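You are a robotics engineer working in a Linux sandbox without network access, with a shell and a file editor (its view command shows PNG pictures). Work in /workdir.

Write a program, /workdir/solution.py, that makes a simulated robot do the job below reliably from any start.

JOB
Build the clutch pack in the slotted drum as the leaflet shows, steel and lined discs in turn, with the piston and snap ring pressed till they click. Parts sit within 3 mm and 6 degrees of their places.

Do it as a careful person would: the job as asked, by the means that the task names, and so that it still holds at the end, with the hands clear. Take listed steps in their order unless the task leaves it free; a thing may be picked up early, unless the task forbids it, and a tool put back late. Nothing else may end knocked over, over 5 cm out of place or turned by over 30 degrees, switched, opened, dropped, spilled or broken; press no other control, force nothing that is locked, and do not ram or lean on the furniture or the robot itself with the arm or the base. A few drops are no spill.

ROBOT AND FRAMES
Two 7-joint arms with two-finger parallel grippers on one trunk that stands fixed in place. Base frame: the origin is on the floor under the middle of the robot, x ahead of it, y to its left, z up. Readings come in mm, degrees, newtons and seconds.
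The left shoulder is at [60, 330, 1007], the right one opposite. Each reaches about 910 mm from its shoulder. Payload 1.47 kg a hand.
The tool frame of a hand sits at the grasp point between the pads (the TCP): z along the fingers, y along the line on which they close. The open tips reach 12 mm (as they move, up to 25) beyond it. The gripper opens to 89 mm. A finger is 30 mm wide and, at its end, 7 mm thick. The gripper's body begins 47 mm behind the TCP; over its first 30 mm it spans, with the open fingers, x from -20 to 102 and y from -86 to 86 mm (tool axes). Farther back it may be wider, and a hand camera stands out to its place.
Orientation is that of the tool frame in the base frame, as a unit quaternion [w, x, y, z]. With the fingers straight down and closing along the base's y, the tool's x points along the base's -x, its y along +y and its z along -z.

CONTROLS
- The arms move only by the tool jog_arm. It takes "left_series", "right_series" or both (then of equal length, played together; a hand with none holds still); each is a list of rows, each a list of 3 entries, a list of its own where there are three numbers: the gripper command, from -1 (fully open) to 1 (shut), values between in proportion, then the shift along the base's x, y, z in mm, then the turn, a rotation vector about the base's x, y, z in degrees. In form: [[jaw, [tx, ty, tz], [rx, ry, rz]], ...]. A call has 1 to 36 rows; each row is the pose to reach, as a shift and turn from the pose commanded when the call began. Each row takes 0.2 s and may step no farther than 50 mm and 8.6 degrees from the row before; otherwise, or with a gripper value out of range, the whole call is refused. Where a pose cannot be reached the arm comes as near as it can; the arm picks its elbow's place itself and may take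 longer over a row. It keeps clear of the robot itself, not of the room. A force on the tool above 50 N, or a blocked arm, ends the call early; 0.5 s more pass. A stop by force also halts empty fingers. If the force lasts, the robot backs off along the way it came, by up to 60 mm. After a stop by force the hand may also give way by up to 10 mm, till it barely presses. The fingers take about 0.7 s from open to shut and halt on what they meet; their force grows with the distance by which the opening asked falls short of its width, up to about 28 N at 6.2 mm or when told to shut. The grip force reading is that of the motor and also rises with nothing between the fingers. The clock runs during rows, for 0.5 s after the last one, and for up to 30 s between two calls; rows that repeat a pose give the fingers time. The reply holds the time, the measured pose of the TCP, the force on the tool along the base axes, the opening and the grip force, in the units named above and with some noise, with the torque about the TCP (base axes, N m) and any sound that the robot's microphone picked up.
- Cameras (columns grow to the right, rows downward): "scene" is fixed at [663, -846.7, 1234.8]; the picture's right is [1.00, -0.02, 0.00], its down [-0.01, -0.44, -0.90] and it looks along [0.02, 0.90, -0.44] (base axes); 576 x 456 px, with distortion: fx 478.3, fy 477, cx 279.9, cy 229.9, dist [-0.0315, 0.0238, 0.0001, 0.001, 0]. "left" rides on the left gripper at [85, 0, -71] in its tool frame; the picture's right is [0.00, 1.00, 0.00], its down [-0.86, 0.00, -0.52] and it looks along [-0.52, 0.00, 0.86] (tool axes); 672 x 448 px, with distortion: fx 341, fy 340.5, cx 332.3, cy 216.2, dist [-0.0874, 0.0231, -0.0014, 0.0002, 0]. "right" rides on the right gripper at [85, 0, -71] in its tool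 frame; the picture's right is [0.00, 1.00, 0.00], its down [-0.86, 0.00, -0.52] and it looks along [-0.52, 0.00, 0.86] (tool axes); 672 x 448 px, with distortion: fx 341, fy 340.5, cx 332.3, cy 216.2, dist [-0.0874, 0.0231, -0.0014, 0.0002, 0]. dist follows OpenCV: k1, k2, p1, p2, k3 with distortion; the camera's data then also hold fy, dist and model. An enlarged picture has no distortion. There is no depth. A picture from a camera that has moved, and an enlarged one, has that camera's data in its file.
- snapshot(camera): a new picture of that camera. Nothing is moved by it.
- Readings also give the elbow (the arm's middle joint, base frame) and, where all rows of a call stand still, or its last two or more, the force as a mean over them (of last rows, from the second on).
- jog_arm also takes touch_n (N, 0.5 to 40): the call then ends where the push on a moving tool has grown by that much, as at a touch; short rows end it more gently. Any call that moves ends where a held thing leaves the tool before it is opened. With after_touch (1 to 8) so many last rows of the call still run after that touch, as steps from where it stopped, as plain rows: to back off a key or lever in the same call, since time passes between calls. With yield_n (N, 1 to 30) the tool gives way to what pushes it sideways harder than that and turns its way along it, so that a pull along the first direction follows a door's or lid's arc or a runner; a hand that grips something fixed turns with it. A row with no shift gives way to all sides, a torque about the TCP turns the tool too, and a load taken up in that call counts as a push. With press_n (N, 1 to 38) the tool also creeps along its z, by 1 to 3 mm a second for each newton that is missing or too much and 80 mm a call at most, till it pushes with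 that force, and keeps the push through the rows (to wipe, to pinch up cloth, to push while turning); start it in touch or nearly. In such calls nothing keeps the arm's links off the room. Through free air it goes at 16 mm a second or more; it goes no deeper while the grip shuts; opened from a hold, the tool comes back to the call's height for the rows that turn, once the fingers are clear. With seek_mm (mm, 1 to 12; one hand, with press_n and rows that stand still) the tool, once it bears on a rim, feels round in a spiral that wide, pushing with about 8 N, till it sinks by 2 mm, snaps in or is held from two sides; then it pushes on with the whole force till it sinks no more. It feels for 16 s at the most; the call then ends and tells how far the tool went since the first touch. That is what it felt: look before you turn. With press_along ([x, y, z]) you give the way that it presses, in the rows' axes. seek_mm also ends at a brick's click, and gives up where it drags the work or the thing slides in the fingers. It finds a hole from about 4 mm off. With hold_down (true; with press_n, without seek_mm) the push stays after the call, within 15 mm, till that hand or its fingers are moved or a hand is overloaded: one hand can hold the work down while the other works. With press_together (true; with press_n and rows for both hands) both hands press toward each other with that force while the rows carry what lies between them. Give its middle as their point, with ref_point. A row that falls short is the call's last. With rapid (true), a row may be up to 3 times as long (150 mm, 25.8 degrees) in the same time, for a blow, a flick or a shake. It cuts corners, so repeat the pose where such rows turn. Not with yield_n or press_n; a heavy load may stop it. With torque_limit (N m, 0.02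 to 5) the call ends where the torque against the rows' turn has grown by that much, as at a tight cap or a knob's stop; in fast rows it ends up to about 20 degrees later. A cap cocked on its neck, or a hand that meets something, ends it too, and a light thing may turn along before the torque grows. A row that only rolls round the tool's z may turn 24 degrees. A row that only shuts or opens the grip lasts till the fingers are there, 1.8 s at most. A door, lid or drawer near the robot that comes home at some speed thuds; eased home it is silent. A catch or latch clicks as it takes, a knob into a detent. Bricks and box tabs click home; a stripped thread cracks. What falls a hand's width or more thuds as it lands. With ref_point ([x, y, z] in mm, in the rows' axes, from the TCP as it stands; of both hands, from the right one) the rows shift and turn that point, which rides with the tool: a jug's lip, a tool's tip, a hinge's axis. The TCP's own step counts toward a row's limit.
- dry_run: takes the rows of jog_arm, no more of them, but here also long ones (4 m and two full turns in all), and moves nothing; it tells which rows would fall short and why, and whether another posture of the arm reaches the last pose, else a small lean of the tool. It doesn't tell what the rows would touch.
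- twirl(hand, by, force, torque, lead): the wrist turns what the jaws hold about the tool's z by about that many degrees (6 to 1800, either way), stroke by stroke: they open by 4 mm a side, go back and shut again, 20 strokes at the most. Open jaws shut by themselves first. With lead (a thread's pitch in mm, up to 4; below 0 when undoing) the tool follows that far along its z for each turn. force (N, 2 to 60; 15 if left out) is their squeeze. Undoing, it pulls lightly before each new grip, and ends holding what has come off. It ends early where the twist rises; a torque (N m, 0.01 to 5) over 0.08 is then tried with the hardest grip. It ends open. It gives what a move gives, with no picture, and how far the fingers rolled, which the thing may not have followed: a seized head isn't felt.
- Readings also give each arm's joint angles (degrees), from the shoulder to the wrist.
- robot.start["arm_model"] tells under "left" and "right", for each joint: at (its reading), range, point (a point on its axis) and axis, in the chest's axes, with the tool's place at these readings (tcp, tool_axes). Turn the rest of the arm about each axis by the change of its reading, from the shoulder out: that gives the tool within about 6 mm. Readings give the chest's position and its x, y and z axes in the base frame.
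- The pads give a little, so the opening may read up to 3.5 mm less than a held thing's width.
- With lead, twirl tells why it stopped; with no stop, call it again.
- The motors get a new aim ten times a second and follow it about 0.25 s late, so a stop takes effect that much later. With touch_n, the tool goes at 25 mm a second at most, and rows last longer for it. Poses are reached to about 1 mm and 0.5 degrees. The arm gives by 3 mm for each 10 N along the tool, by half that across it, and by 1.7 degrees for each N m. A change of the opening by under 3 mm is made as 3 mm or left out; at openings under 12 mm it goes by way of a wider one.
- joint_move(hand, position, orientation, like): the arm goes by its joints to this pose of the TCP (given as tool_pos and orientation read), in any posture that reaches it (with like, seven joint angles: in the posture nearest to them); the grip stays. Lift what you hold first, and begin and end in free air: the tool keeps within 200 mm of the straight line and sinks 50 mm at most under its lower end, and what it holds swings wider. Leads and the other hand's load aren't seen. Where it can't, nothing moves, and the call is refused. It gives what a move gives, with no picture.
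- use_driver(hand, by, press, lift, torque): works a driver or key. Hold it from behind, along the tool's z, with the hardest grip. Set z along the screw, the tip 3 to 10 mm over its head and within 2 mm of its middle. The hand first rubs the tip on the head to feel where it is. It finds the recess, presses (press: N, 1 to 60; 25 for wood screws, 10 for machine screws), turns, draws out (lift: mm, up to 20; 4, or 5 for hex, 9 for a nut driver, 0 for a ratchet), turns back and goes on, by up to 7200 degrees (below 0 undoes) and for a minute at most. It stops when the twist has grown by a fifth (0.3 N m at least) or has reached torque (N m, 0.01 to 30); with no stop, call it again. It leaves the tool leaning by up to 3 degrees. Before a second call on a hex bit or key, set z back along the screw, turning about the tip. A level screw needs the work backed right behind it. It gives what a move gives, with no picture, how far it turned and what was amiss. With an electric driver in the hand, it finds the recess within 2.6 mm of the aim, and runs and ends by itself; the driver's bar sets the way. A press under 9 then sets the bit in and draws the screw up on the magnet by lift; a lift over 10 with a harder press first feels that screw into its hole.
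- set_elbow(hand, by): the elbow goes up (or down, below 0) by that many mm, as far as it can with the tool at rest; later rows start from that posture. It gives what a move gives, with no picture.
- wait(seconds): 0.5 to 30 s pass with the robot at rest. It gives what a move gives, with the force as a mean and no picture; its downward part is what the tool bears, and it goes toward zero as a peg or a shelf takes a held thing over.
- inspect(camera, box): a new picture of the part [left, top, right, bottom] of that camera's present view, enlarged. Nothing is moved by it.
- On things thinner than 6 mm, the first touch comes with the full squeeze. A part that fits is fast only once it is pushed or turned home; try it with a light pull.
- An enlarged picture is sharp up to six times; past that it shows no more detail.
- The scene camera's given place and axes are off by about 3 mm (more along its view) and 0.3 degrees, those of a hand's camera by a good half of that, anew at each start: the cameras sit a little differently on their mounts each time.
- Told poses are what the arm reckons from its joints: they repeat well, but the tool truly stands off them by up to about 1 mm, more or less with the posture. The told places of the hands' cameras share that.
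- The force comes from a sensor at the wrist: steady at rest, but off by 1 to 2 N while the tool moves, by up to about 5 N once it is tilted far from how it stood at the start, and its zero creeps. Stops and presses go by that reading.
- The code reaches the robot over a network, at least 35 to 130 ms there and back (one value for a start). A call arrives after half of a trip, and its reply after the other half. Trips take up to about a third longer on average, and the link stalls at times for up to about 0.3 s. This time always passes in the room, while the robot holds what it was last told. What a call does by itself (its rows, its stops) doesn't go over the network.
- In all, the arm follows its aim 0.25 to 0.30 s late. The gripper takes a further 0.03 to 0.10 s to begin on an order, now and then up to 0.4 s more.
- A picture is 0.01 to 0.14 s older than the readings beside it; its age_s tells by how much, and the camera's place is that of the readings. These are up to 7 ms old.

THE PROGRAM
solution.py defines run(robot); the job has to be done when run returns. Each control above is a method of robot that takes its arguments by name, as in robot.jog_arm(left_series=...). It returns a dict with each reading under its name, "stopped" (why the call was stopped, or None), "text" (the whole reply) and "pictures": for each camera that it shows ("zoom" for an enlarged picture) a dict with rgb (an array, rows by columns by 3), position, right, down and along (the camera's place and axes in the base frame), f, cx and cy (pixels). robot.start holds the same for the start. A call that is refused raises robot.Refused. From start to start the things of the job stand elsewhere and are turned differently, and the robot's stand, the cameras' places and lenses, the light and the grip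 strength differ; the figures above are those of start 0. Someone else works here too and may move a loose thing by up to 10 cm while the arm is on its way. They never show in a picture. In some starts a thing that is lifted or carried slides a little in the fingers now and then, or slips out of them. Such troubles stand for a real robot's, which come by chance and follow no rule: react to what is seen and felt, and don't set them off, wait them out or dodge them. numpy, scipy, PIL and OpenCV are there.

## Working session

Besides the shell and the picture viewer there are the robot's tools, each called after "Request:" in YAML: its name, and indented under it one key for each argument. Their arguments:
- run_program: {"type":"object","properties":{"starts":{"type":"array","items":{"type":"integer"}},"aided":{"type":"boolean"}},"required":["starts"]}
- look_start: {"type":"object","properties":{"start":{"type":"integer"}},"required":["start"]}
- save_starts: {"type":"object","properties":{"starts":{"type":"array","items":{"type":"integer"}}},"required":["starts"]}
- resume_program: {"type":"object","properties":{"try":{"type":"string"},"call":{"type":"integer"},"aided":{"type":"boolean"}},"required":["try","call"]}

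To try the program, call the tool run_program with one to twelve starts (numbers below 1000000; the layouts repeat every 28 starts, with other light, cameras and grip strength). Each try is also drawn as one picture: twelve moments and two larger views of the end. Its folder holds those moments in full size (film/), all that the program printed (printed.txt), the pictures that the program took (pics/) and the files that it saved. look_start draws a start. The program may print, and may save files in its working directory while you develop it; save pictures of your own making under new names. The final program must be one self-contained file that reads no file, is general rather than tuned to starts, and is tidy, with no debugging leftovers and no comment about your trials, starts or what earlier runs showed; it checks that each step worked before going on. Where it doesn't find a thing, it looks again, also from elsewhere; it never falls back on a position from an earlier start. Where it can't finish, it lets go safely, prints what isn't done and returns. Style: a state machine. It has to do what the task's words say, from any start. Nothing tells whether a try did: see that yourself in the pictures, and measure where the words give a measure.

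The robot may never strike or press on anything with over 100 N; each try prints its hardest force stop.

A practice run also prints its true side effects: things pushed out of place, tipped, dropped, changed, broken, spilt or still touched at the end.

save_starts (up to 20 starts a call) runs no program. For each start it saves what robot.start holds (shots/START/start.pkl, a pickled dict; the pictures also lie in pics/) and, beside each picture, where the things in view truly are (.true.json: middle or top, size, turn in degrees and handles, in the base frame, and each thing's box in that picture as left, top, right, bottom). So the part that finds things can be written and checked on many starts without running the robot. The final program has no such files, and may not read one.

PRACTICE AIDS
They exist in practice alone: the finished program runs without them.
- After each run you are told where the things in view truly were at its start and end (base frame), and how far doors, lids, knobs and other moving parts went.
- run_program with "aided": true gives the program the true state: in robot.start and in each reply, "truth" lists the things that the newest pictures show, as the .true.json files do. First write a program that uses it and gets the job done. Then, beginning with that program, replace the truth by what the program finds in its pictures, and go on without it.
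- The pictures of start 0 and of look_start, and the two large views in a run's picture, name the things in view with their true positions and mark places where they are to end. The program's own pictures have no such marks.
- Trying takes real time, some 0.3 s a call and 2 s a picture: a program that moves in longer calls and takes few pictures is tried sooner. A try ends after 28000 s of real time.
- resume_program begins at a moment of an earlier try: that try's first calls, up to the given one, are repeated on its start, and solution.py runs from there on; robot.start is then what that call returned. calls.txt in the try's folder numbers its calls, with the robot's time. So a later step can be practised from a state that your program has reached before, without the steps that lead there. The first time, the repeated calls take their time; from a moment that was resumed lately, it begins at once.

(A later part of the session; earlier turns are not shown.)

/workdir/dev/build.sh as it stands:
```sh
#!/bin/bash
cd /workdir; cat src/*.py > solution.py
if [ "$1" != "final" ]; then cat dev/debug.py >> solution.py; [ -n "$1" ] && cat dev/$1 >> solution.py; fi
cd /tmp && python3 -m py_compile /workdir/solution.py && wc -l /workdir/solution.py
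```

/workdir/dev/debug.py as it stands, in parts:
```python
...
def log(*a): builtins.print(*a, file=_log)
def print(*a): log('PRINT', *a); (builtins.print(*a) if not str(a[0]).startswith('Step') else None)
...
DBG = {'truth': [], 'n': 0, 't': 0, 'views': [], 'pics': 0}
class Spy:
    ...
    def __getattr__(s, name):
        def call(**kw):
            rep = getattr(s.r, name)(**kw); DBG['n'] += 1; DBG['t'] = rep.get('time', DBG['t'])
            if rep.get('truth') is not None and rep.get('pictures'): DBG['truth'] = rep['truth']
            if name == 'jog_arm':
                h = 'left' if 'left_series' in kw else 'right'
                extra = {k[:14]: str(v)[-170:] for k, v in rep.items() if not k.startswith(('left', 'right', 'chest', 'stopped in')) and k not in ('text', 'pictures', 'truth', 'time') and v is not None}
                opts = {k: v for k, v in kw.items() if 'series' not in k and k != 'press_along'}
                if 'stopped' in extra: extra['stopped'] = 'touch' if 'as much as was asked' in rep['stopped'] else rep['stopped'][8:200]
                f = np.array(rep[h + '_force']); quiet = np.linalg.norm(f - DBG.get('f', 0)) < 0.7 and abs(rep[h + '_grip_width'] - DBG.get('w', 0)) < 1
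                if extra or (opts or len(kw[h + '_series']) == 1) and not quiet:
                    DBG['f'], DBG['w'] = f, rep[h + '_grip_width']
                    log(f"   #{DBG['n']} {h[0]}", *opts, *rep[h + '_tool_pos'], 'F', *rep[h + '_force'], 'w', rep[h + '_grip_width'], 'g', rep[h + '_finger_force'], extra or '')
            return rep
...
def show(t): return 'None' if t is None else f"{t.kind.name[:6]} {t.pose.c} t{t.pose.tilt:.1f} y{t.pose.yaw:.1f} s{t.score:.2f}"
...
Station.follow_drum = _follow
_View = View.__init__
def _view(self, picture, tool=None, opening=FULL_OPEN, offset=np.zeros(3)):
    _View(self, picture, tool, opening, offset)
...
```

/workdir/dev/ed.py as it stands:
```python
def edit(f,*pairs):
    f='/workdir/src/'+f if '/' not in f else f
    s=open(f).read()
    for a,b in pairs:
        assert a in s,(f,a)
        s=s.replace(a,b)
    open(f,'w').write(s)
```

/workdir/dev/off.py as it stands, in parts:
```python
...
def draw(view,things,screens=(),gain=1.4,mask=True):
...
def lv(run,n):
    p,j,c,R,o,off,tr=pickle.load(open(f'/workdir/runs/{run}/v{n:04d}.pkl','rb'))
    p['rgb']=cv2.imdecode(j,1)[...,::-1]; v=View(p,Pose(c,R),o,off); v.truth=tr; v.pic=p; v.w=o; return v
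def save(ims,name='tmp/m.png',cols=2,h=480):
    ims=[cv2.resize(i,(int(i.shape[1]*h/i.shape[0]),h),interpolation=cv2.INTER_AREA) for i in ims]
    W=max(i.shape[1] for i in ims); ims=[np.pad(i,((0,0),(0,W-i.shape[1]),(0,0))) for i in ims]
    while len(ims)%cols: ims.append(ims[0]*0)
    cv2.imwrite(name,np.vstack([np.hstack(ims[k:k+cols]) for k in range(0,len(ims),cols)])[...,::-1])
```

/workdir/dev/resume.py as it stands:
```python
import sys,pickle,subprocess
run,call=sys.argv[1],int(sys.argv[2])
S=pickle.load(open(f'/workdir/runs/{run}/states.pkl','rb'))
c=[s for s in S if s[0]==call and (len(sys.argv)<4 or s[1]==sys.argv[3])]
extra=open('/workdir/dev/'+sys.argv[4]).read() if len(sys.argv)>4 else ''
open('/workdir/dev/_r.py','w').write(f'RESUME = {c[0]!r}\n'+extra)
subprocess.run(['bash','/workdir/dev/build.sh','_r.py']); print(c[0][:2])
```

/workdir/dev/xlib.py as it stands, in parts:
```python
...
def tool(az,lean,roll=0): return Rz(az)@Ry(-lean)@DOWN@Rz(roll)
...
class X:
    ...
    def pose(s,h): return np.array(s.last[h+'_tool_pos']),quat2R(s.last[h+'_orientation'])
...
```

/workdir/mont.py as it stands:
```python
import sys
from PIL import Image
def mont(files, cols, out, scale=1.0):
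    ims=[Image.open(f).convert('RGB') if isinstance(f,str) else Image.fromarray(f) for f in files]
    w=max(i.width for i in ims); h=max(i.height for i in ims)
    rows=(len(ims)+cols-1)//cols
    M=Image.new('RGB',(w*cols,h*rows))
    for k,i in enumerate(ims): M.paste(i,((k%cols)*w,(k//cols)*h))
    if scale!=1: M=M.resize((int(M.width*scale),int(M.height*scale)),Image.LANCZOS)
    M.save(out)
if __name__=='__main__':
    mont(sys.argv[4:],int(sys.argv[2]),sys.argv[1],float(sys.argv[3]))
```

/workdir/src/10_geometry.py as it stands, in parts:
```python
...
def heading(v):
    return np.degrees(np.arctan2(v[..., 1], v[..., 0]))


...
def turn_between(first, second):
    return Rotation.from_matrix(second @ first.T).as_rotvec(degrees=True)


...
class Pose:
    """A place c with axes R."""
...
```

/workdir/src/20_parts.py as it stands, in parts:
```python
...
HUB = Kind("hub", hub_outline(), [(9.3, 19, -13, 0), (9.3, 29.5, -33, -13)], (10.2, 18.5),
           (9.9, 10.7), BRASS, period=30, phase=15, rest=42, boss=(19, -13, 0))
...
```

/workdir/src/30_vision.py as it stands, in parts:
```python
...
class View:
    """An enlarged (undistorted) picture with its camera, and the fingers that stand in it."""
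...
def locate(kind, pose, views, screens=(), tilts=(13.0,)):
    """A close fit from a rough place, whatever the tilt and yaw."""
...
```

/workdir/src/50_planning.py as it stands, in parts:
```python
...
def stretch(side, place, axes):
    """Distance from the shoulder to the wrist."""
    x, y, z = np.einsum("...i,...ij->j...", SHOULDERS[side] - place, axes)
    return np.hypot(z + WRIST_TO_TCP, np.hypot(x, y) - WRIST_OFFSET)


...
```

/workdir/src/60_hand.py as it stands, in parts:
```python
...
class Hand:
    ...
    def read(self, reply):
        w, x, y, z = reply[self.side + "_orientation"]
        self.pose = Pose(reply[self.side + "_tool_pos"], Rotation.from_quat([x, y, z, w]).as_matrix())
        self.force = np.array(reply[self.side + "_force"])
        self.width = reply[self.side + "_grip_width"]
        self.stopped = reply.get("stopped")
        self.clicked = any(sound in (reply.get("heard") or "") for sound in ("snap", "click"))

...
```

```bash
cd /workdir && wc -l runs/022_start*/log.txt; sed -n '9,235p' runs/022_start3/log.txt | cut -c1-150 | grep -v "cpu\|choose\|step_done\|PRINT\|let_go\| check\| take$\| carry$\| examine$"
```

```text
  363 runs/022_start2/log.txt
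  355 runs/022_start3/log.txt
  718 total
    piston [707.2 384.8 776.3] t6.2 y-1.2 s0.76 TRUE [708.0, 385.0, 769.0] t7 y135 err [ 0.2 -0.2 -1.6] l lean 21 depth 12 w34 cost 3.9 dir 9
   #40 l touch_n 704.3 384.7 792.1 F 0.1 -0.2 0.0 w 42.0 g 0.1 
   #41 l 704.5 384.9 792.6 F 0.4 0.0 1.3 w 33.6 g 28.2 
    held [0.3 0.2 0.7] [-0.  -1.2 -0.3] s0.80 tilt 7.3 yaw -1.2 TRUE [709.0, 385.0, 796.0] t7 y135 err [-0.4 -0.1 -0.4]
    held [-0.2 -0.4  0.4] [-0.1 -1.  -0.3] s0.72 tilt 0.1 yaw -50.1 TRUE [744.0, -50.0, 850.0] t0 y86 err [-0.6 -0.7 -0.1]
    drum [744.1 -50.6 826.5] y-90.1 moved [-0.   0.2  0. ] s0.79 n104 TRUE [745.0, -50.0, 791.0] t0 y-90 e
    drop 0.0 dir -40 to [743.7 -49.9 812.2]
#45 t=104 lower
   #47 l touch_n 743.9 -49.9 861.1 F 0.2 -0.2 -1.4 w 33.6 g 28.5 
   #78 l 744.1 -50.1 813.2 F 0.3 -0.3 0.8 w 33.6 g 28.2 
   #79 l 744.1 -50.1 813.2 F 0.6 -0.5 1.8 w 33.6 g 27.9 
   #82 l 743.9 -50.0 813.1 F 0.4 -0.4 2.5 w 33.6 g 27.8 
   #84 l 744.7 -49.4 812.7 F 0.5 0.5 3.4 w 38.7 g 0.1 
   #86 l 743.8 -50.0 868.6 F 0.2 0.0 -0.1 w 88.8 g 0.1 
    drum [744.  -50.7 826.5] y-90.2 moved [-0.1 -0.1 -0. ] s0.79 n746 TRUE [745.0, -50.0, 791.0] t0 y-90 e
    seen piston [743.7 -51.  797.7] t0.2 y-90.2 s0.75 [-0.2 -0.3  1.3] TRUE [745.0, -51.0, 789.0] t0 y86 err [-1.3 -0.  -0.3]
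#89 t=143 press
   #92 r touch_n 752.1 -44.7 828.0 F 0.7 -0.2 0.0 w 23.7 g 0.1 
   #95 r 752.1 -44.4 824.1 F 0.8 0.6 3.0 w 23.7 g 0.0 
   #96 r 752.4 -44.3 824.1 F -0.3 -0.4 4.1 w 23.7 g 0.1 
   #97 r 752.4 -44.3 824.1 F 0.9 0.1 5.9 w 23.7 g 0.3 
   #98 r 752.3 -44.4 824.1 F 0.6 -0.1 6.8 w 23.7 g 0.0 
   #99 r 752.4 -44.4 824.0 F -1.1 -0.8 9.2 w 23.7 g 0.3 
   #100 r 752.5 -44.3 824.0 F -1.5 -0.9 10.2 w 23.7 g 0.6 
   #101 r 752.4 -44.3 824.0 F -0.1 -1.0 10.9 w 23.7 g 0.5 
   #102 r 752.4 -44.3 824.0 F 0.1 -0.1 12.6 w 23.7 g 0.4 
   #103 r 752.4 -44.3 824.0 F -0.8 -0.5 13.8 w 23.7 g 0.5 
   #104 r 752.4 -44.3 824.0 F -1.5 -0.8 15.1 w 23.7 g 0.5 
   #105 r 752.2 -44.1 823.9 F -1.2 -1.1 16.5 w 24.0 g 1.0 
   #106 r 752.2 -44.1 823.9 F -0.9 -0.5 17.4 w 24.0 g 0.4 
   #107 r 752.2 -44.1 823.9 F -1.5 -0.7 18.3 w 24.0 g 0.4 
   #108 r 752.1 -44.1 823.9 F -0.5 -0.5 19.0 w 24.0 g 1.1 
   #109 r 752.1 -44.1 823.9 F -1.0 -0.9 20.0 w 24.0 g 1.0 
   #110 r 752.1 -44.2 823.9 F -0.2 0.1 20.6 w 24.0 g 1.3 
   #111 r 751.4 -44.2 823.1 F 0.6 -0.3 21.6 w 24.0 g 1.3 {'heard': 'snap'}
    spring [583.  -12.3 771.7] t1.0 y0.1 s0.78 TRUE [583.0, -12.0, 766.0] t0 y-91 err [-0.1 -0.3  1.2] r lean 15 depth 10 w59 cost 6.4 dir 30
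   #119 r touch_n 582.8 -12.8 786.9 F 0.5 -0.3 0.3 w 66.9 g 0.0 
   #120 r 582.3 -12.7 787.1 F 0.6 -0.3 0.1 w 58.8 g 28.1 
    held [-0.5 -0.7 -1.8] [-0.4  0.2  0.2] s0.73 tilt 0.9 yaw 0.1 TRUE [583.0, -13.0, 794.0] t0 y-91 err [-0.6  0.2  0.7]
    held [-0.3 -0.7 -1.4] [-0.4 -0.2  0.2] s0.70 tilt 0.4 yaw -0.3 TRUE [745.0, -50.0, 849.0] t1 y-91 err [-0.1  0.1  0.7]
    drum [744.5 -49.6 828.4] y-90.0 moved [-0.2  0.3  0. ] s0.75 n225 TRUE [745.0, -50.0, 791.0] t0 y-90 e
    drop 33.0 dir 30 to [744.  -49.4 843.9]
#124 t=227 lower
   #140 r 744.4 -49.9 843.5 F 0.6 -0.2 0.5 w 60.3 g 0.1 
   #142 r 744.6 -49.1 866.5 F 0.3 -0.2 0.0 w 88.5 g 0.1 
    drum [744.6 -50.1 828.4] y-90.1 moved [ 0.1 -0.5 -0. ] s0.78 n745 TRUE [745.0, -50.0, 791.0] t0 y-90 e
    seen spring [744.6 -50.  794.5] t1.5 y-0.1 s0.76 [-0.   0.1 -0.9] TRUE [745.0, -50.0, 789.0] t0 y-88 err [-0.3  0.   1. ]
    thrust [590.7 -92.1 767.2] t3.9 y16.5 s0.56 TRUE [590.0, -92.0, 764.0] t0 y-90 err [ 0.8 -0.1  1.2] r lean 9 depth 7 w34 cost 5.6 dir 87
   #151 r touch_n 589.3 -95.1 787.7 F 0.3 0.1 0.2 w 42.3 g 0.1 
   #152 r 589.3 -95.1 787.9 F 0.4 0.1 0.3 w 33.9 g 27.9 
    held [ 1.  -1.5 -2.6] [-0.2  3.9 -0.8] s0.74 tilt 2.3 yaw 15.3 TRUE [591.0, -93.0, 792.0] t0 y-90 err [ 0.9 -0.2  0. ]
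    held [ 0.2 -0.6 -1.8] [ 1.6  3.4 -1.1] s0.74 tilt 2.1 yaw -45.4 TRUE [746.0, -49.0, 845.0] t3 y-150 err [-0.6  0.6  1. ]
    drum [744.2 -49.8 828.4] y-90.0 moved [-0.4  0.3  0. ] s0.74 n269 TRUE [745.0, -50.0, 791.0] t0 y-90 e
    drop 5.0 dir 27 to [740.5 -49.6 825.6]
#156 t=265 lower
   #167 r 740.6 -49.4 849.0 F 0.0 -0.5 1.6 w 33.9 g 27.9 
   #168 r 740.6 -49.3 847.6 F 0.6 0.0 0.2 w 33.9 g 28.3 
   #178 r 740.8 -49.7 829.5 F 0.0 -0.4 0.5 w 33.9 g 27.9 
   #180 r 740.5 -49.5 825.8 F 0.6 0.0 0.2 w 33.9 g 27.8 
   #181 r 740.5 -49.4 825.7 F 0.5 -0.1 0.3 w 38.4 g 0.1 
   #183 r 740.9 -49.3 869.8 F 0.5 -0.1 0.2 w 88.8 g 0.0 
    drum [744.4 -49.8 828.4] y-90.1 moved [ 0.2 -0.1  0. ] s0.73 n774 TRUE [745.0, -50.0, 791.0] t0 y-90 e
    seen thrust [745.  -49.9 799.2] t1.5 y-74.4 s0.77 [ 0.6 -0.  -0.2] TRUE [745.0, -50.0, 796.0] t0 y-149 err [0.  0.2 1.2]
    steel  [754.9  85.1 762.8] t1.6 y-3.9 s0.63 TRUE [756.0, 86.0, 763.0] t0 y-64 err [-1.1 -0.8 -1.4] l lean 21 depth 5 w47 cost 2.9 dir -14
   #193 l touch_n 755.2 83.7 783.9 F 0.0 0.1 0.3 w 41.1 g 0.1 
   #194 l 755.0 83.7 783.5 F -0.2 -0.1 -0.4 w 55.5 g 0.1 
    held [-0.8 -0.4  2.9] [-1.5  1.8 -0.7] s0.74 tilt 1.5 yaw -4.3 TRUE [755.0, 85.0, 792.0] t1 y-64 err [-0.9 -0.7 -0.4]
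    held [-0.7 -0.9  3.3] [-1.2  1.2 -0.4] s0.80 tilt 0.8 yaw -29.8 TRUE [744.0, -51.0, 848.0] t1 y-90 err [-0.6 -0.3 -0.4]
    drum [744.  -50.7 826.5] y-90.0 moved [-0. -0.  0.] s0.78 n162 TRUE [745.0, -50.0, 791.0] t0 y-90 e
    drop 7.0 dir -40 to [744.7 -50.6 824.5]
#198 t=314 lower
   #219 l 744.7 -51.2 825.0 F -0.1 -0.1 0.2 w 42.0 g 0.0 
   #221 l 744.2 -50.6 869.2 F 0.0 -0.1 0.0 w 88.8 g 0.0 
    drum [743.9 -50.7 826.5] y-90.1 moved [-0. -0.  0.] s0.79 n739 TRUE [745.0, -50.0, 791.0] t0 y-90 e
    seen steel  [744.  -50.3 798.7] t0.8 y-90.1 s0.82 [ 0.   0.4 -0.1] TRUE [745.0, -50.0, 798.0] t0 y-90 err [-1.  -0.3 -0.5]
    lined  [ 750.3 -216.9  765.7] t0.1 y-4.8 s0.73 TRUE [751.0, -218.0, 763.0] t0 y-95 err [-0.7  1.1  1.5] r lean 12 depth 5 w36 cost 2.4 dir 10
   #231 r touch_n 749.2 -217.0 788.4 F 0.1 -0.1 0.8 w 29.7 g 0.0 
   #232 r 749.1 -217.1 788.2 F 0.1 -0.1 0.2 w 44.4 g 0.1 
    held [-0.1 -0.3  0.3] [0.2 0.1 0. ] s0.89 tilt 0.1 yaw -4.7 TRUE [750.0, -218.0, 793.0] t0 y-95 err [0.4 0.9 1. ]
    held [-0.2 -0.6  0.5] [0.  0.4 0. ] s0.90 tilt 0.1 yaw -0.4 TRUE [745.0, -50.0, 844.0] t0 y-90 err [-0.4  0.6  1.8]
    drum [744.5 -49.6 828.4] y-90.0 moved [0.  0.3 0. ] s0.78 n229 TRUE [745.0, -50.0, 791.0] t0 y-90 e
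    drop 4.0 dir 15 to [743.  -49.4 828.5]
#236 t=359 lower
   #259 r 743.6 -49.3 828.4 F 0.3 -0.1 0.8 w 30.9 g 0.0 
   #261 r 743.5 -49.6 869.7 F 0.4 0.4 0.5 w 88.8 g 0.0 
    drum [744.4 -49.6 828.4] y-90.2 moved [-0.1 -0.1  0. ] s0.78 n758 TRUE [745.0, -50.0, 791.0] t0 y-90 e
    seen lined  [745.  -49.7 803.1] t0.3 y-90.1 s0.86 [ 0.6 -0.1 -0.1] TRUE [745.0, -50.0, 801.0] t0 y-90 err [-0.   0.3  0.9]
    steel  [619.7 100.2 765.9] t0.3 y2.8 s0.71 TRUE [620.0, 100.0, 763.0] t0 y-57 err [-0.3  0.2  1.7] r lean 9 depth 8 w40 cost 2.2 dir 13
   #270 r touch_n 617.3 99.3 784.4 F 0.1 0.0 0.7 w 34.8 g 0.1 
   #271 r 617.3 99.3 784.0 F -0.1 -0.1 0.1 w 47.1 g 0.0 
    held [0.2 0.3 0.3] [ 0.5 -0.9 -1.4] s0.77 tilt 1.0 yaw 1.3 TRUE [621.0, 100.0, 792.0] t1 y-59 err [-0.9  0.6  2.2]
    held [ 0.2 -0.1  0.3] [ 0.3 -1.  -1.3] s0.80 tilt 0.2 yaw 29.9 TRUE [745.0, -51.0, 847.0] t0 y-30 err [0.2 1.  1.8]
    drum [744.5 -49.8 828.4] y-90.0 moved [ 0.1 -0.2  0. ] s0.79 n218 TRUE [745.0, -50.0, 791.0] t0 y-90 e
    drop 10.0 dir 41 to [742.2 -51.6 833.3]
#275 t=402 lower
   #295 r 742.8 -51.5 833.2 F 0.0 0.1 0.8 w 35.1 g 0.1 
   #297 r 742.3 -51.1 869.3 F -0.2 0.1 0.7 w 88.8 g 0.0 
    drum [744.6 -49.9 828.4] y-89.9 moved [ 0.1 -0.   0. ] s0.74 n757 TRUE [745.0, -50.0, 791.0] t0 y-90 e
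    seen steel  [744.8 -49.6 806.4] t1.0 y-89.9 s0.77 [0.2 0.3 0.8] TRUE [745.0, -50.0, 803.0] t0 y-30 err [-0.2  0.4  2.2]
    lined  [ 619.7 -191.1  765. ] t0.4 y1.1 s0.79 TRUE [620.0, -192.0, 763.0] t0 y-89 err [-0.3  0.9  0.8] r lean 12 depth 5 w36 cost 2.0 dir 16
   #306 r touch_n 619.3 -191.6 787.5 F 0.1 0.0 0.7 w 29.7 g 0.1 
   #307 r 619.3 -191.6 787.5 F 0.1 0.1 0.5 w 44.4 g 0.0 
    held [-1.6 -0.6  0.2] [-0.1 -0.3  0.2] s0.87 tilt 0.0 yaw 1.3 TRUE [619.0, -192.0, 793.0] t0 y-89 err [-0.   0.1  0.5]
    held [-1.3 -0.3  0.2] [-0.1 -0.2  0.2] s0.89 tilt 0.2 yaw 0.2 TRUE [746.0, -50.0, 845.0] t0 y-90 err [-0.9  0.4  1. ]
    drum [744.2 -49.5 828.4] y-89.9 moved [-0.5  0.4  0. ] s0.79 n228 TRUE [745.0, -50.0, 791.0] t0 y-90 e
    drop 3.0 dir 15 to [744.  -49.7 832.6]
#311 t=441 lower
   #325 r 744.3 -49.4 843.4 F -0.4 -0.2 0.1 w 44.4 g 0.1 
   #328 r 744.5 -49.6 837.2 F -0.3 0.0 0.8 w 44.4 g 0.1 
   #333 r 744.3 -49.4 832.6 F -0.2 -0.2 0.7 w 31.2 g 0.1 
   #335 r 744.1 -49.3 870.0 F -0.3 -0.2 0.8 w 88.8 g 0.0 
    drum [744.4 -49.6 828.4] y-90.3 moved [ 0.2 -0.1  0. ] s0.69 n753 TRUE [745.0, -50.0, 791.0] t0 y-90 e
    seen lined  [744.8 -49.7 808.1] t0.6 y-90.1 s0.76 [ 0.5 -0.1  0.1] TRUE [745.0, -50.0, 805.0] t0 y-90 err [-0.2  0.3  1.9]
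    steel  [754.6 229.3 763.5] t0.4 y-2.1 s0.64 TRUE [755.0, 230.0, 763.0] t0 y-62 err [-0.4 -0.7 -0.7] l lean 21 depth 5 w47 cost 2.9 dir -2
   #345 l touch_n 754.7 229.2 784.8 F -0.2 -0.3 0.1 w 41.1 g 0.0 
   #346 l 754.6 229.3 784.3 F -0.2 -0.3 -0.6 w 54.9 g 0.1 
    held [ 0.2 -0.1  2.6] [-0.5  0.3 -0.2] s0.77 tilt 0.2 yaw -2.1 TRUE [755.0, 230.0, 793.0] t0 y-62 err [-0.5 -0.6 -0.5]
    held [-0.7 -0.3  2.9] [-0.8 -0.2  0.1] s0.79 tilt 0.8 yaw -29.8 TRUE [744.0, -51.0, 846.0] t1 y-90 err [-1.1  0.1  0.1]
    drum [743.9 -50.6 826.5] y-90.1 moved [-0.   0.2  0. ] s0.81 n163 TRUE [745.0, -50.0, 791.0] t0 y-90 e
    drop 10.0 dir -30 to [744.8 -51.  837.4]
#350 t=487 lower
   #363 l 744.9 -51.3 837.9 F -0.1 0.0 -0.1 w 41.7 g 0.0 
   #365 l 744.7 -50.8 868.7 F -0.1 -0.2 -0.2 w 88.8 g 0.1 
    drum [743.9 -50.8 826.5] y-90.1 moved [ 0.  -0.3  0. ] s0.74 n739 TRUE [745.0, -50.0, 791.0] t0 y-90 e
    seen steel  [744.  -50.5 808.7] t1.1 y-90.1 s0.78 [0.1 0.4 0.2] TRUE [745.0, -50.0, 808.0] t0 y-90 err [-1.  -0.5 -0.5]
    lined  [ 754.8 -329.1  765.6] t0.3 y-2.2 s0.68 TRUE [755.0, -330.0, 763.0] t0 y-92 err [-0.2  0.9  1.4] r lean 12 depth 5 w36 cost 2.3 dir 13
   #375 r touch_n 753.9 -329.4 788.5 F -0.2 0.3 1.1 w 29.7 g 0.1 
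   #376 r 753.8 -329.4 788.4 F -0.3 0.2 0.8 w 44.4 g 0.0 
    held [-0.6 -0.1 -0. ] [-0.1  0.1  0.3] s0.88 tilt 0.1 yaw -2.1 TRUE [754.0, -330.0, 792.0] t0 y-92 err [0.2 0.7 1.7]
    held [-0.6 -0.6 -0.1] [-0.2  0.4  0.3] s0.90 tilt 0.2 yaw -0.3 TRUE [746.0, -50.0, 844.0] t0 y-90 err [-0.8  0.4  0.8]
    drum [744.4 -49.5 828.4] y-90.0 moved [0.  0.1 0. ] s0.78 n221 TRUE [745.0, -50.0, 791.0] t0 y-90 e
    drop 3.0 dir 15 to [743.3 -49.4 837.8]
#380 t=528 lower
   #399 r 743.5 -49.2 837.9 F -0.2 0.0 0.8 w 31.2 g 0.0 
   #401 r 743.9 -49.3 869.6 F -0.2 0.0 0.8 w 88.8 g 0.0 
    drum [744.4 -49.7 828.4] y-90.1 moved [ 0.  -0.2  0. ] s0.78 n737 TRUE [745.0, -50.0, 791.0] t0 y-90 e
    seen lined  [744.8 -49.4 813.1] t0.3 y-90.2 s0.86 [0.4 0.3 0.2] TRUE [745.0, -50.0, 810.0] t0 y-90 err [-0.2  0.6  1.9]
    steel  [619.8 229.6 763.3] t0.5 y5.8 s0.73 TRUE [620.0, 230.0, 763.0] t0 y-54 err [-0.2 -0.4 -0.9] l lean 21 depth 5 w47 cost 2.9 dir -4
   #411 l touch_n 620.1 229.4 784.7 F -0.1 -0.1 0.0 w 41.1 g 0.2 
   #412 l 620.0 229.4 784.4 F 0.0 -0.1 -0.7 w 56.1 g 0.1 
    held [-0.6  0.1  2.9] [-0.3  0.8 -0.1] s0.77 tilt 0.9 yaw 5.8 TRUE [620.0, 230.0, 792.0] t1 y-54 err [-0.5 -0.5  0.2]
    held [-1.2 -0.4  2.8] [-0.5  0.8  0.2] s0.80 tilt 0.3 yaw -29.7 TRUE [744.0, -50.0, 846.0] t1 y-90 err [-0.9 -0.8  0.5]
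    drum [743.6 -50.7 826.5] y-89.9 moved [-0.3  0.1  0. ] s0.80 n157 TRUE [745.0, -50.0, 791.0] t0 y-90 e
    drop 10.0 dir -40 to [744.7 -51.1 842.4]
#416 t=572 lower
   #426 l 744.3 -50.8 842.9 F 0.0 -0.5 0.0 w 42.0 g 0.1 
   #428 l 744.8 -50.4 868.7 F -0.1 -0.5 -0.3 w 88.8 g 0.0 
    drum [743.9 -50.5 826.5] y-90.0 moved [0.3 0.2 0. ] s0.73 n709 TRUE [745.0, -50.0, 791.0] t0 y-90 e
```

```bash
cd /workdir && cat > dev/show.sh <<'EOF'
#!/bin/bash
# show.sh run from to
sed -n "$2,$3p" /workdir/runs/$1/log.txt | cut -c1-150 | grep -v "cpu\|choose\|step_done\|PRINT Step\|let_go\| take$\| examine$\|^    drum.*moved \[" | sed 's/ TRUE / T/; s/\.0,/,/g; s/\.0\]/]/g; s/^ *//'
EOF
chmod +x dev/show.sh; dev/show.sh 022_start3 262 400; echo; dev/show.sh 022_start2 280 400
```

```text
backin [618.5 359.1 766.1] t0.4 y-0.7 s0.73 T[618, 359, 764] t0 y-61 err [0.5 0.  0.1] l lean 24 depth 6 w46 cost 2.7 dir -1
#472 l touch_n 616.9 359.2 786.6 F 0.0 -0.4 0.2 w 39.9 g 0.2 
#473 l 616.9 359.2 786.1 F 0.0 -0.3 -0.9 w 53.7 g 0.0 
held [-0.3  0.4  1.4] [-0.   0.3  0. ] s0.85 tilt 0.5 yaw -0.7 T[618, 359, 793] t0 y-61 err [ 0.3  0.6 -0.3]
#475 t=646 carry
held [-1.  -0.5  1.5] [-0.1 -0.2 -0.1] s0.78 tilt 0.8 yaw -29.9 T[744, -50, 845] t1 y-90 err [-1.2 -0.6 -0. ]
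drop 7.0 dir -30 to [744.  -50.2 846.4]
#477 t=653 lower
#485 l 744.3 -50.0 846.9 F -0.2 -0.2 -0.1 w 41.1 g 0.1 
#486 t=662 check
#487 l 744.1 -49.9 868.7 F -0.2 -0.5 -0.1 w 88.8 g 0.1 
seen backin [744.2 -51.3 819.9] t0.6 y-90.0 s0.77 [ 0.2 -0.5  0.3] T[745, -51, 818] t0 y-89 err [-0.8 -0.3 -0.1]
hub [ 690.8 -423.9  788.3] t0.3 y-7.8 s0.56 T[691, -425, 770] t0 y-113 err [-0.2  1.2  1.8] r lean 12 depth 11 w38 cost 2.5 dir -18
#497 r touch_n 693.9 -424.6 804.8 F -0.2 -0.1 1.2 w 45.6 g 0.1 
#498 r 693.8 -424.9 804.8 F 0.3 -0.3 1.0 w 37.5 g 27.9 
held [1.4 0.4 0.4] [-0. -1. -0.] s0.76 tilt 1.1 yaw -8.1 T[692, -425, 798] t0 y-113 err [1.  1.5 2.5]
#500 t=684 carry
held [ 0.8 -0.9 -0.1] [ 0.  -0.8  0.2] s0.77 tilt 0.2 yaw 45.1 T[745, -52, 856] t1 y-60 err [0.3 0.9 2.2]
drop 0.0 dir 35 to [746.3 -47.6 848.1]
#502 t=690 lower
#504 r touch_n 747.1 -47.3 878.5 F 0.1 -0.3 -3.1 w 37.5 g 28.1 
#525 r 747.1 -46.8 849.9 F -0.5 -0.6 -2.9 w 37.5 g 27.7 
#526 r 746.6 -46.9 849.1 F 1.0 -0.9 -1.9 w 37.5 g 27.1 
#527 r 746.7 -46.9 849.1 F -0.4 -1.2 0.2 w 37.5 g 27.8 
#528 r 746.5 -47.2 849.0 F -0.3 0.6 1.8 w 37.5 g 27.9 
#529 r 746.5 -47.2 849.0 F -0.5 0.1 3.2 w 37.5 g 27.4 
#530 r 746.2 -47.3 849.0 F 2.1 -0.4 3.8 w 37.5 g 27.7 
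#531 r 746.3 -47.3 849.0 F 1.1 -0.5 3.6 w 37.5 g 27.7 
#533 r 746.5 -47.3 849.0 F -1.0 -0.8 4.3 w 37.5 g 27.1 
#533 t=717 mesh
#534 r 746.2 -47.3 848.9 F 0.2 -0.3 1.0 w 43.2 g 0.0 
#535 t=720 check
#536 r 747.4 -47.7 865.8 F 0.3 -0.3 0.9 w 88.8 g 0.1 
seen hub [744.5 -49.8 832.8] t0.6 y-74.9 s0.76 [-0.2  0.   0.4] T[745, -50, 814] t0 y-60 err [-0.4  0.4  2.3]
snap r [ 617.  -443.3  766.4] t11.1 y-88.0 s0.73 T[617, -444, 763] t10 y-89 err [0.2 0.6 2.4] r lean 27 depth 5 w60 cost 4.7 dir -27
#545 r touch_n 614.2 -441.1 785.1 F 0.3 -0.4 1.1 w 54.0 g 0.0 
#546 r 614.7 -441.5 784.8 F 2.1 -0.9 2.0 w 67.5 g 0.1 
held [-1.1 -0.8  1.5] [-2.6 -0.1 -1.1] s0.72 tilt 9.4 yaw -89.2 T[615, -443, 792] t10 y-89 err [0.8 0.7 1.2]
#548 t=737 carry
held [-1.1 -0.8  2.1] [-2.3 -0.3 -0.6] s0.91 tilt 0.7 yaw -89.8 T[745, -51, 843] t0 y-90 err [-0.4  0.7  1.9]
drop 10.0 dir -30 to [744.5 -49.8 851.9]
#550 t=743 lower
#552 r touch_n 744.5 -49.1 849.6 F 0.3 -0.3 1.0 w 67.5 g 0.1 
#553 r 744.6 -49.1 849.9 F 0.2 -0.4 1.1 w 54.0 g 0.0 
#554 t=748 check
#555 r 744.5 -49.2 869.0 F 0.3 -0.3 1.0 w 88.8 g 0.1 
seen snap r [744.4 -50.1 827.7] t2.4 y-89.8 s0.70 [-0.2 -0.4  4.1] T[745, -50, 823] t0 y-90 err [-0.6 -0.1  3.7]
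snap r [744.7 -50.  826.7] t1.3 y-90.3 s0.70 T[745, -50, 823] t0 y-90 err [-0.3 -0.   2.7] r lean 12 depth 3 w60 cost 9.5 dir 29
#564 r touch_n 748.6 -48.1 847.1 F 0.3 -0.3 1.1 w 54.0 g 0.1 
#565 r 748.3 -47.6 847.2 F -0.1 2.2 0.6 w 67.5 g 0.0 
NOT HELD T[745, -50, 823] t0 y-91 err [-0.1 -0.2 30.3]
#568 r touch_n 748.4 -48.8 852.1 F 0.4 -0.2 1.1 w 68.1 g 0.1 
#569 r 748.4 -48.8 852.1 F 0.3 -0.1 1.1 w 54.0 g 0.1 
snap r [744.6 -49.2 826. ] t1.1 y-91.4 s0.70 T[745, -50, 823] t0 y-91 err [-0.4  0.8  2. ] r lean 27 depth 3 w61 cost 10.7 dir 29
#578 t=780 survey

#596 t=809 survey

#614 t=840 survey

#632 t=871 survey

#650 t=902 give_up
PRINT Not done: snap ring.
#650 t=902 finish

held [-0.4 -1.   0. ] [-1.5  1.1  1.5] s0.73 tilt 0.7 yaw -29.7 T[745, -51, 844] t1 y-90 err [-0.5 -1.5 -0.6]
drop 6.0 dir -22 to [744.1 -50.7 847.1]
#519 t=826 lower
#530 l 743.7 -51.0 847.8 F -0.3 0.0 -0.5 w 40.3 g 0.0 
#531 t=837 check
#532 l 743.8 -51.3 869.4 F -0.1 -0.1 -0.4 w 88.4 g 0.2 
seen backin [744.2 -52.1 820.1] t0.7 y-90.1 s0.77 [-0.6 -0.6  0.3] T[745, -51, 818] t0 y-90 err [-0.8 -1.1  0.1]
hub [ 645.9 -437.6  797.4] t0.4 y14.1 s0.56 T[646, -438, 781] t0 y179 err [ 0.1  0.4 -0.1] r lean 9 depth 9 w38 cost 2.7 dir -6
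#540 t=852 survey
snap[-125,-409,-62]t2s0.63 hub[-99,-386,-30]t1s0.55
hub [ 646.3 -437.5  797.2] t0.1 y14.1 s0.55 T[646, -438, 781] t0 y179 err [ 0.3  0.5 -0.3] r lean 9 depth 9 w38 cost 2.7 dir -6
#562 t=892 survey
hub[-99,-386,-30]t2s0.52 snap[-125,-409,-62]t4s0.59
hub [ 646.1 -437.8  797.5] t0.4 y14.1 s0.52 T[646, -438, 781] t0 y179 err [ 0.2  0.2 -0. ] r lean 9 depth 9 w38 cost 2.7 dir -6
#584 t=934 survey
snap[-125,-409,-62]t2s0.64 hub[-99,-386,-30]t1s0.53
hub [ 646.2 -437.7  797.2] t0.3 y14.1 s0.53 T[646, -438, 781] t0 y179 err [ 0.2  0.3 -0.3] r lean 9 depth 9 w38 cost 2.7 dir -6
#606 t=975 survey
snap[-125,-409,-62]t2s0.64 hub[-99,-386,-30]t0s0.53
hub [ 646.1 -437.7  797.3] t0.1 y14.1 s0.53 T[646, -438, 781] t0 y179 err [ 0.2  0.3 -0.2] r lean 9 depth 9 w38 cost 2.7 dir -6
#628 t=1015 survey
snap[-125,-409,-63]t3s0.63 hub[-99,-386,-30]t1s0.51
hub [ 646.  -437.7  797.4] t0.2 y14.1 s0.51 T[646, -438, 781] t0 y179 err [ 0.1  0.3 -0.1] r lean 9 depth 9 w38 cost 2.7 dir -6
#650 t=1055 survey
snap[-125,-409,-62]t2s0.64 hub[-99,-386,-30]t1s0.53
hub [ 646.  -437.9  796.8] t0.7 y14.2 s0.53 T[646, -438, 781] t0 y179 err [ 0.2  0.2 -0.7] r lean 9 depth 9 w38 cost 2.7 dir -6
#674 r touch_n 641.8 -437.7 813.1 F -0.7 -0.4 0.6 w 46.4 g 0.0 
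#675 r 641.8 -437.5 813.2 F -0.8 -0.3 0.6 w 37.7 g 28.0 
held [ 0.4 -0.4  1.3] [ 0.3 -0.3 -0.7] s0.77 tilt 1.1 yaw 13.8 T[646, -439, 808] t0 y179 err [0.7 0.6 0.7]
#677 t=1103 carry
held [ 0.8 -0.3  0.6] [-0.7 -0.7  4.9] s0.72 tilt 1.5 yaw 50.6 T[742, -57, 855] t1 y-145 err [1.9 1.2 0.7]
drop 0.0 dir 20 to [741.4 -51.2 847.4]
#679 t=1108 lower
#681 r touch_n 738.1 -56.4 886.4 F -0.8 -0.3 -3.6 w 37.1 g 26.5 
#684 r 738.9 -56.2 884.0 F -0.2 -0.2 -3.2 w 37.1 g 27.0 
#685 r 739.1 -56.4 883.5 F -0.6 -0.4 -3.8 w 37.1 g 26.9 
#696 r 739.2 -56.4 875.7 F -1.1 -0.8 -1.4 w 37.1 g 27.1 
#697 r 739.2 -56.5 875.7 F -1.1 -0.4 -0.2 w 37.1 g 26.9 
#698 r 738.9 -56.6 875.6 F -0.4 -0.9 1.5 w 37.1 g 27.1 
#699 r 739.0 -56.6 875.6 F -0.5 -1.0 2.8 w 37.1 g 26.9 
#701 r 738.4 -57.0 875.3 F -0.5 0.1 2.5 w 37.1 g 27.0 
#702 r 738.7 -57.0 875.3 F -2.6 0.0 1.1 w 37.1 g 27.1 
#703 r 738.7 -57.1 875.3 F -0.8 -0.2 0.7 w 37.1 g 27.2 
#703 t=1128 mesh
#704 r press_n 739.2 -57.1 875.4 F -2.0 -1.7 2.6 w 37.1 g 27.0 
#705 r press_n 739.1 -57.0 875.4 F -1.2 -2.6 2.9 w 37.1 g 26.5 
#706 r press_n 738.8 -56.2 875.1 F -0.3 -2.3 3.0 w 37.1 g 27.0 
#708 t=1132 carry
held [ 0.5 -0.3  0.9] [-0.7 -2.5  4.7] s0.69 tilt 2.1 yaw 46.5 T[741, -56, 851] t1 y-148 err [1.2 1.4 1.3]
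#710 t=1134 put_back
#710 t=1134 give_up
#711 r touch_n 738.0 -56.4 875.4 F -0.7 -0.2 -2.1 w 37.1 g 27.3 {'stopped': 'touch'}
#712 r 737.3 -56.2 874.5 F -0.9 -0.4 0.2 w 43.2 g 0.0 
PRINT Not done: hub, snap ring.
#712 t=1138 finish
```

```bash
cd /workdir && grep -n "#67[4-9]\|#68[0-3]" runs/022_start2/log.txt | cut -c1-300; python3 - <<'EOF'
exec(open('/workdir/dev/off.py').read())
ims=[]
fs=sorted(glob.glob('runs/022_start2/v*.pkl')); print([f[-8:-4] for f in fs if int(f[-8:-4])>530][:8],[f[-8:-4] for f in fs][-8:])
for n in (538,540,677,679,710):
    v=lv('022_start2',n); print(n,v.tool.c,heading(v.tool.R[:,0]),np.degrees(np.arccos(-v.tool.R[2,2])),stretch('right',v.tool.c,v.tool.R))
    u=[u for u in v.truth if 'hub' in u['name']][0]
    t=locate(HUB,Pose(np.array(u['centre'])+[0,0,16.5]),[v]); ims.append(draw(v,[t],gain=1.8))
save(ims,cols=3,h=560)
EOF
```

```text
332:   #674 r touch_n 641.8 -437.7 813.1 F -0.7 -0.4 0.6 w 46.4 g 0.0 
333:   #675 r 641.8 -437.5 813.2 F -0.8 -0.3 0.6 w 37.7 g 28.0 
335:#677 t=1103 carry
339:#679 t=1108 lower
340:   #681 r touch_n 738.1 -56.4 886.4 F -0.8 -0.3 -3.6 w 37.1 g 26.5 
['0533', '0535', '0538', '0540', '0542', '0544', '0546', '0548'] ['0663', '0665', '0667', '0670', '0672', '0677', '0679', '0710']
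538 [ 590.  -426.8  898.1] -9.83031781200272 22.149604026073145 386.1907393059481
540 [ 641.5 -437.7  845.7] -5.619923015726459 9.436125947965168 481.1073998947789
677 [ 641.9 -437.8  840.9] -5.515231063678103 9.885004924908575 478.9799111138111
679 [739.1 -57.5 888.7] 25.788020773429935 9.277179080806881 627.2123174116216
710 [737.7 -56.4 885. ] 21.73233322892314 8.550711382807668 628.8320933590918
```

View /workdir/tmp/m.png

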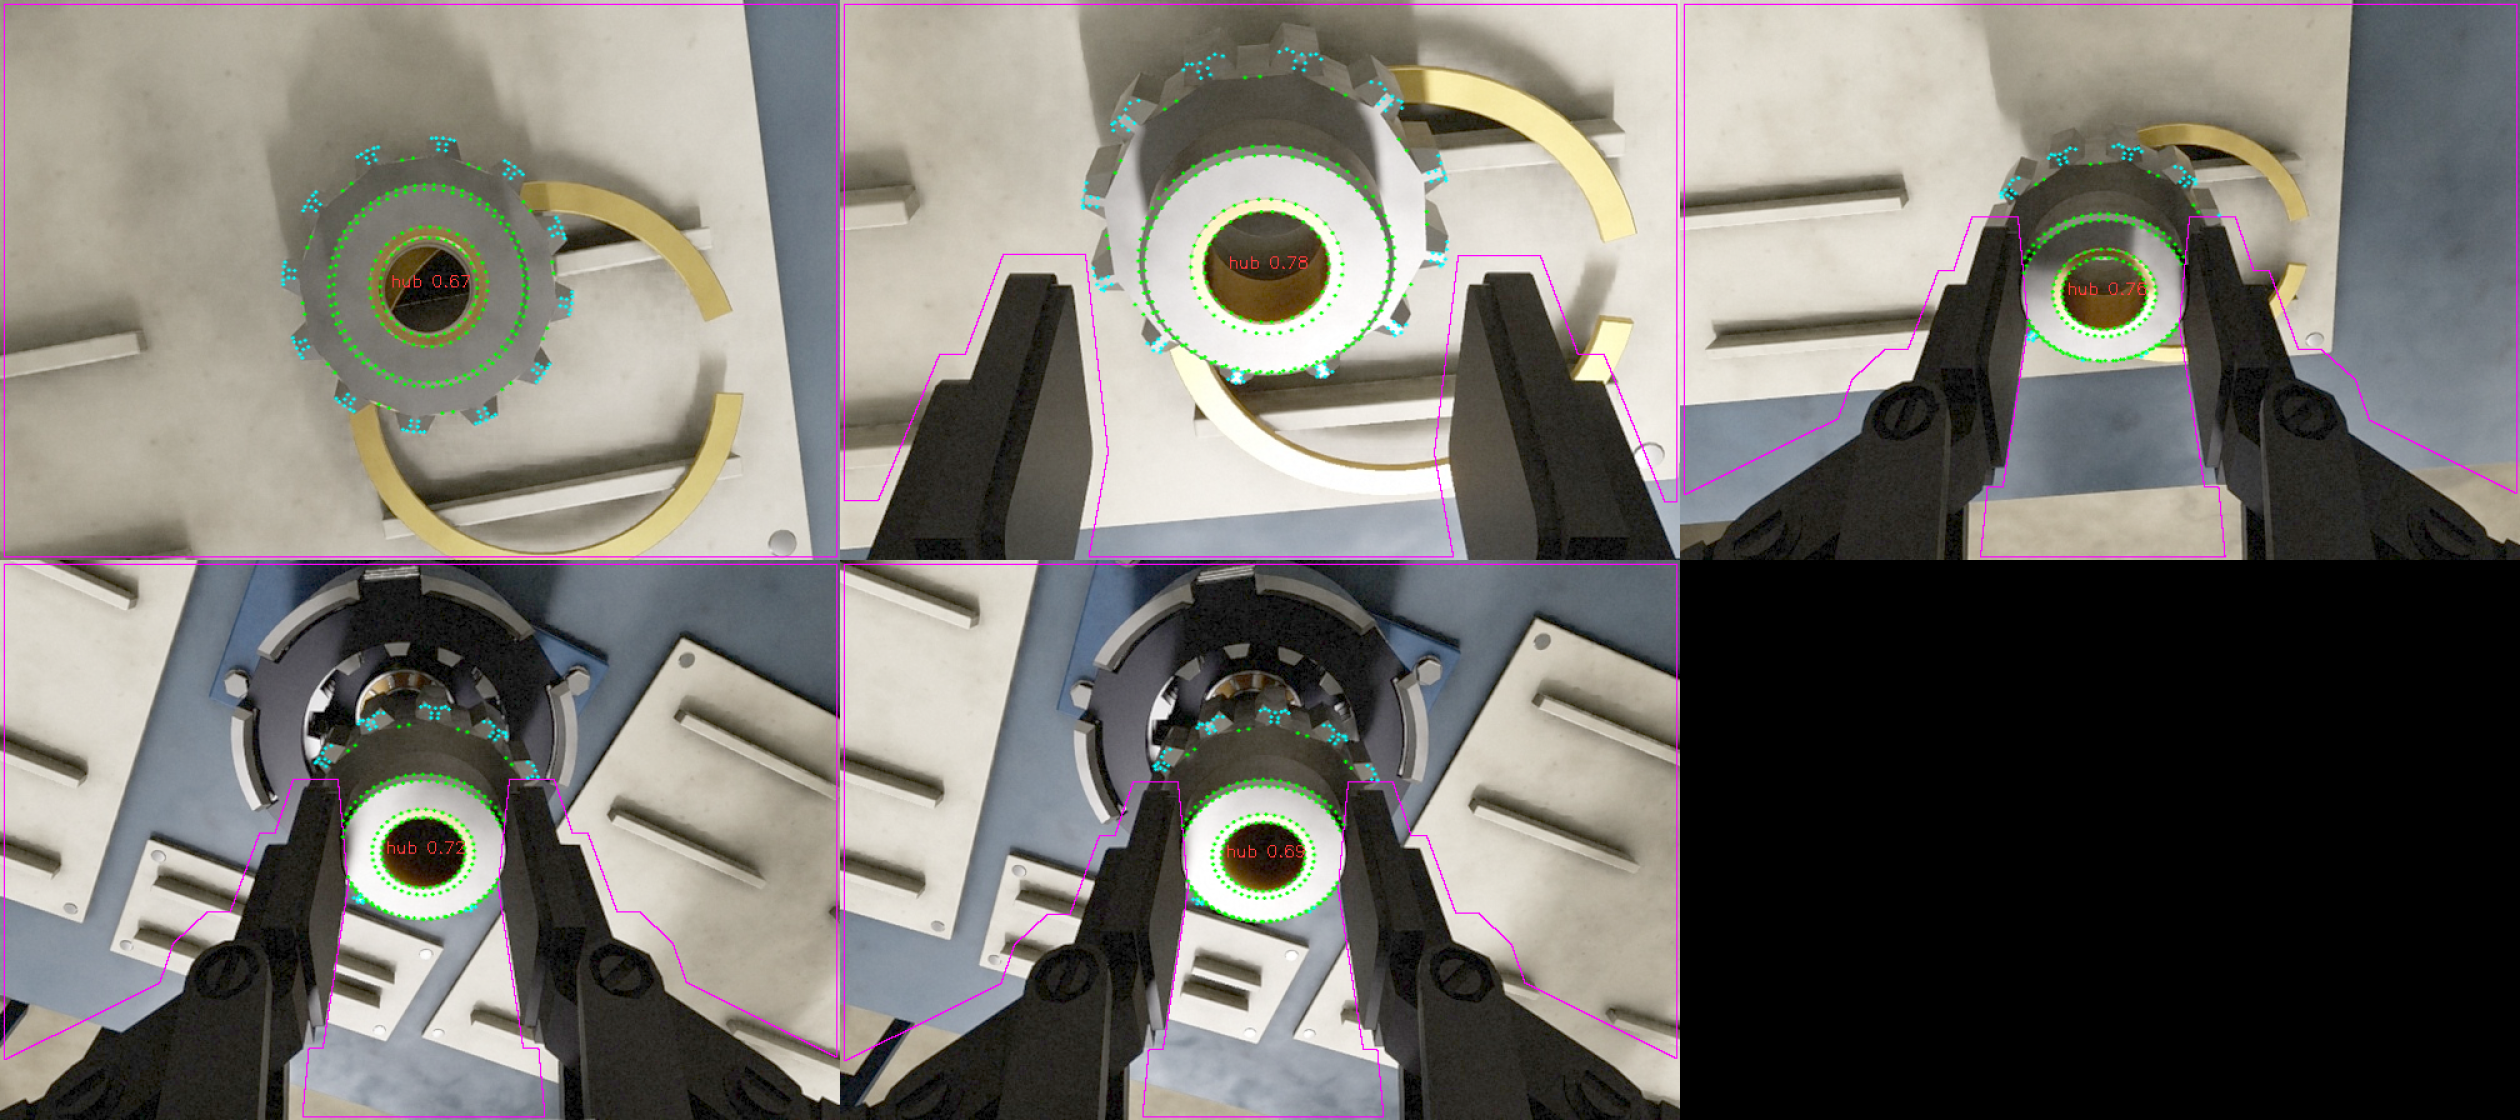

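```bash
cd /workdir && cat > tmp/p.py <<'EOF'
import sys; sys.path.insert(0,'dev')
from ed import edit
edit('/workdir/dev/debug.py',
("_View = View.__init__\n","""_play = Hand.play
def _pl(self, poses, **o):
    r = _play(self, poses, **o); rep = DBG['last']
    d = self.pose.c - poses[-1].c
    if not self.stopped and 'press_n' not in o and (self.aim is not poses[-1] or np.linalg.norm(d) > 1.5 and np.linalg.norm(self.force) < 3):
        log(f"    #{DBG['n']} ASTRAY", self.aim is not poses[-1], d, turn_between(poses[-1].R, self.pose.R), f'stretch {stretch(self.side, poses[-1].c, poses[-1].R):.0f}', rep[self.side + '_joint angles'], rep[self.side + '_elbow'], [l for l in rep['text'].split('\\n') if not l.startswith(('left_', 'right_', 'chest', 'time', 'left joints', 'right joints'))])
    return r
Hand.play = _pl
_View = View.__init__
"""),
("DBG['n'] += 1;","DBG['n'] += 1; DBG['last'] = rep;"))
EOF
python3 tmp/p.py; python3 dev/resume.py 022_start2 677
```

```text
1480 /workdir/solution.py
(677, 'carry')
```

Request:
resume_program:
  try: "022_start2"
  call: 677
  aided: true

```text
start 2: the program ran to its end; ended at 1164 s after 65 calls; force stops 0; side effects: none; picture: runs/023_start2/film.png
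truly, at the start (base frame, mm): return spring pack middle [585.0, -20.0, 766.0], turned -93.0 degrees; needle thrust race middle [590.0, -92.0, 764.0], turned -90.0 degrees; lugged steel disc middle [620.0, 100.0, 763.0], turned -57.0 degrees; lined disc middle [617.0, -204.0, 763.0], turned -87.0 degrees; lugged steel disc middle [769.0, 87.0, 763.0], turned -64.0 degrees; lined disc middle [759.0, -211.0, 763.0], turned -96.0 degrees; lugged steel disc middle [620.0, 230.0, 763.0], turned -54.0 degrees; lined disc middle [619.0, -339.0, 763.0], turned -87.0 degrees; lugged steel disc middle [755.0, 230.0, 763.0], turned -62.0 degrees; lined disc middle [756.0, -329.0, 763.0], turned -92.0 degrees; thick backing disc middle [619.0, 374.0, 764.0], turned -73.0 degrees; splined hub middle [646.0, -438.0, 781.0], turned 179.0 degrees; apply piston middle [733.0, 304.0, 772.0], turned -41.0 degrees; snap ring middle [620.0, -460.0, 763.0], turned -90.0 degrees; slotted drum middle [745.0, -50.0, 791.0], turned -90.0 degrees
truly, at the end (base frame, mm): return spring pack middle [745.0, -50.0, 789.0], turned -93.0 degrees; needle thrust race middle [745.0, -50.0, 796.0], turned -148.0 degrees; lugged steel disc middle [746.0, -50.0, 803.0], turned -30.0 degrees; lined disc middle [745.0, -51.0, 805.0], turned -89.0 degrees; lugged steel disc middle [745.0, -50.0, 798.0], turned -90.0 degrees; lined disc middle [745.0, -51.0, 801.0], turned -90.0 degrees; lugged steel disc middle [745.0, -50.0, 813.0], turned -90.0 degrees; lined disc middle [745.0, -51.0, 815.0], turned -60.0 degrees; lugged steel disc middle [745.0, -50.0, 808.0], turned -90.0 degrees; lined disc middle [745.0, -51.0, 810.0], turned -90.0 degrees; thick backing disc middle [745.0, -51.0, 818.0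], turned -90.0 degrees; splined hub middle [738.0, -60.0, 840.0], turned -144.0 degrees; apply piston middle [745.0, -50.0, 788.0], turned -81.0 degrees; snap ring middle [620.0, -460.0, 763.0], turned -90.0 degrees
Not done: hub, snap ring.
```

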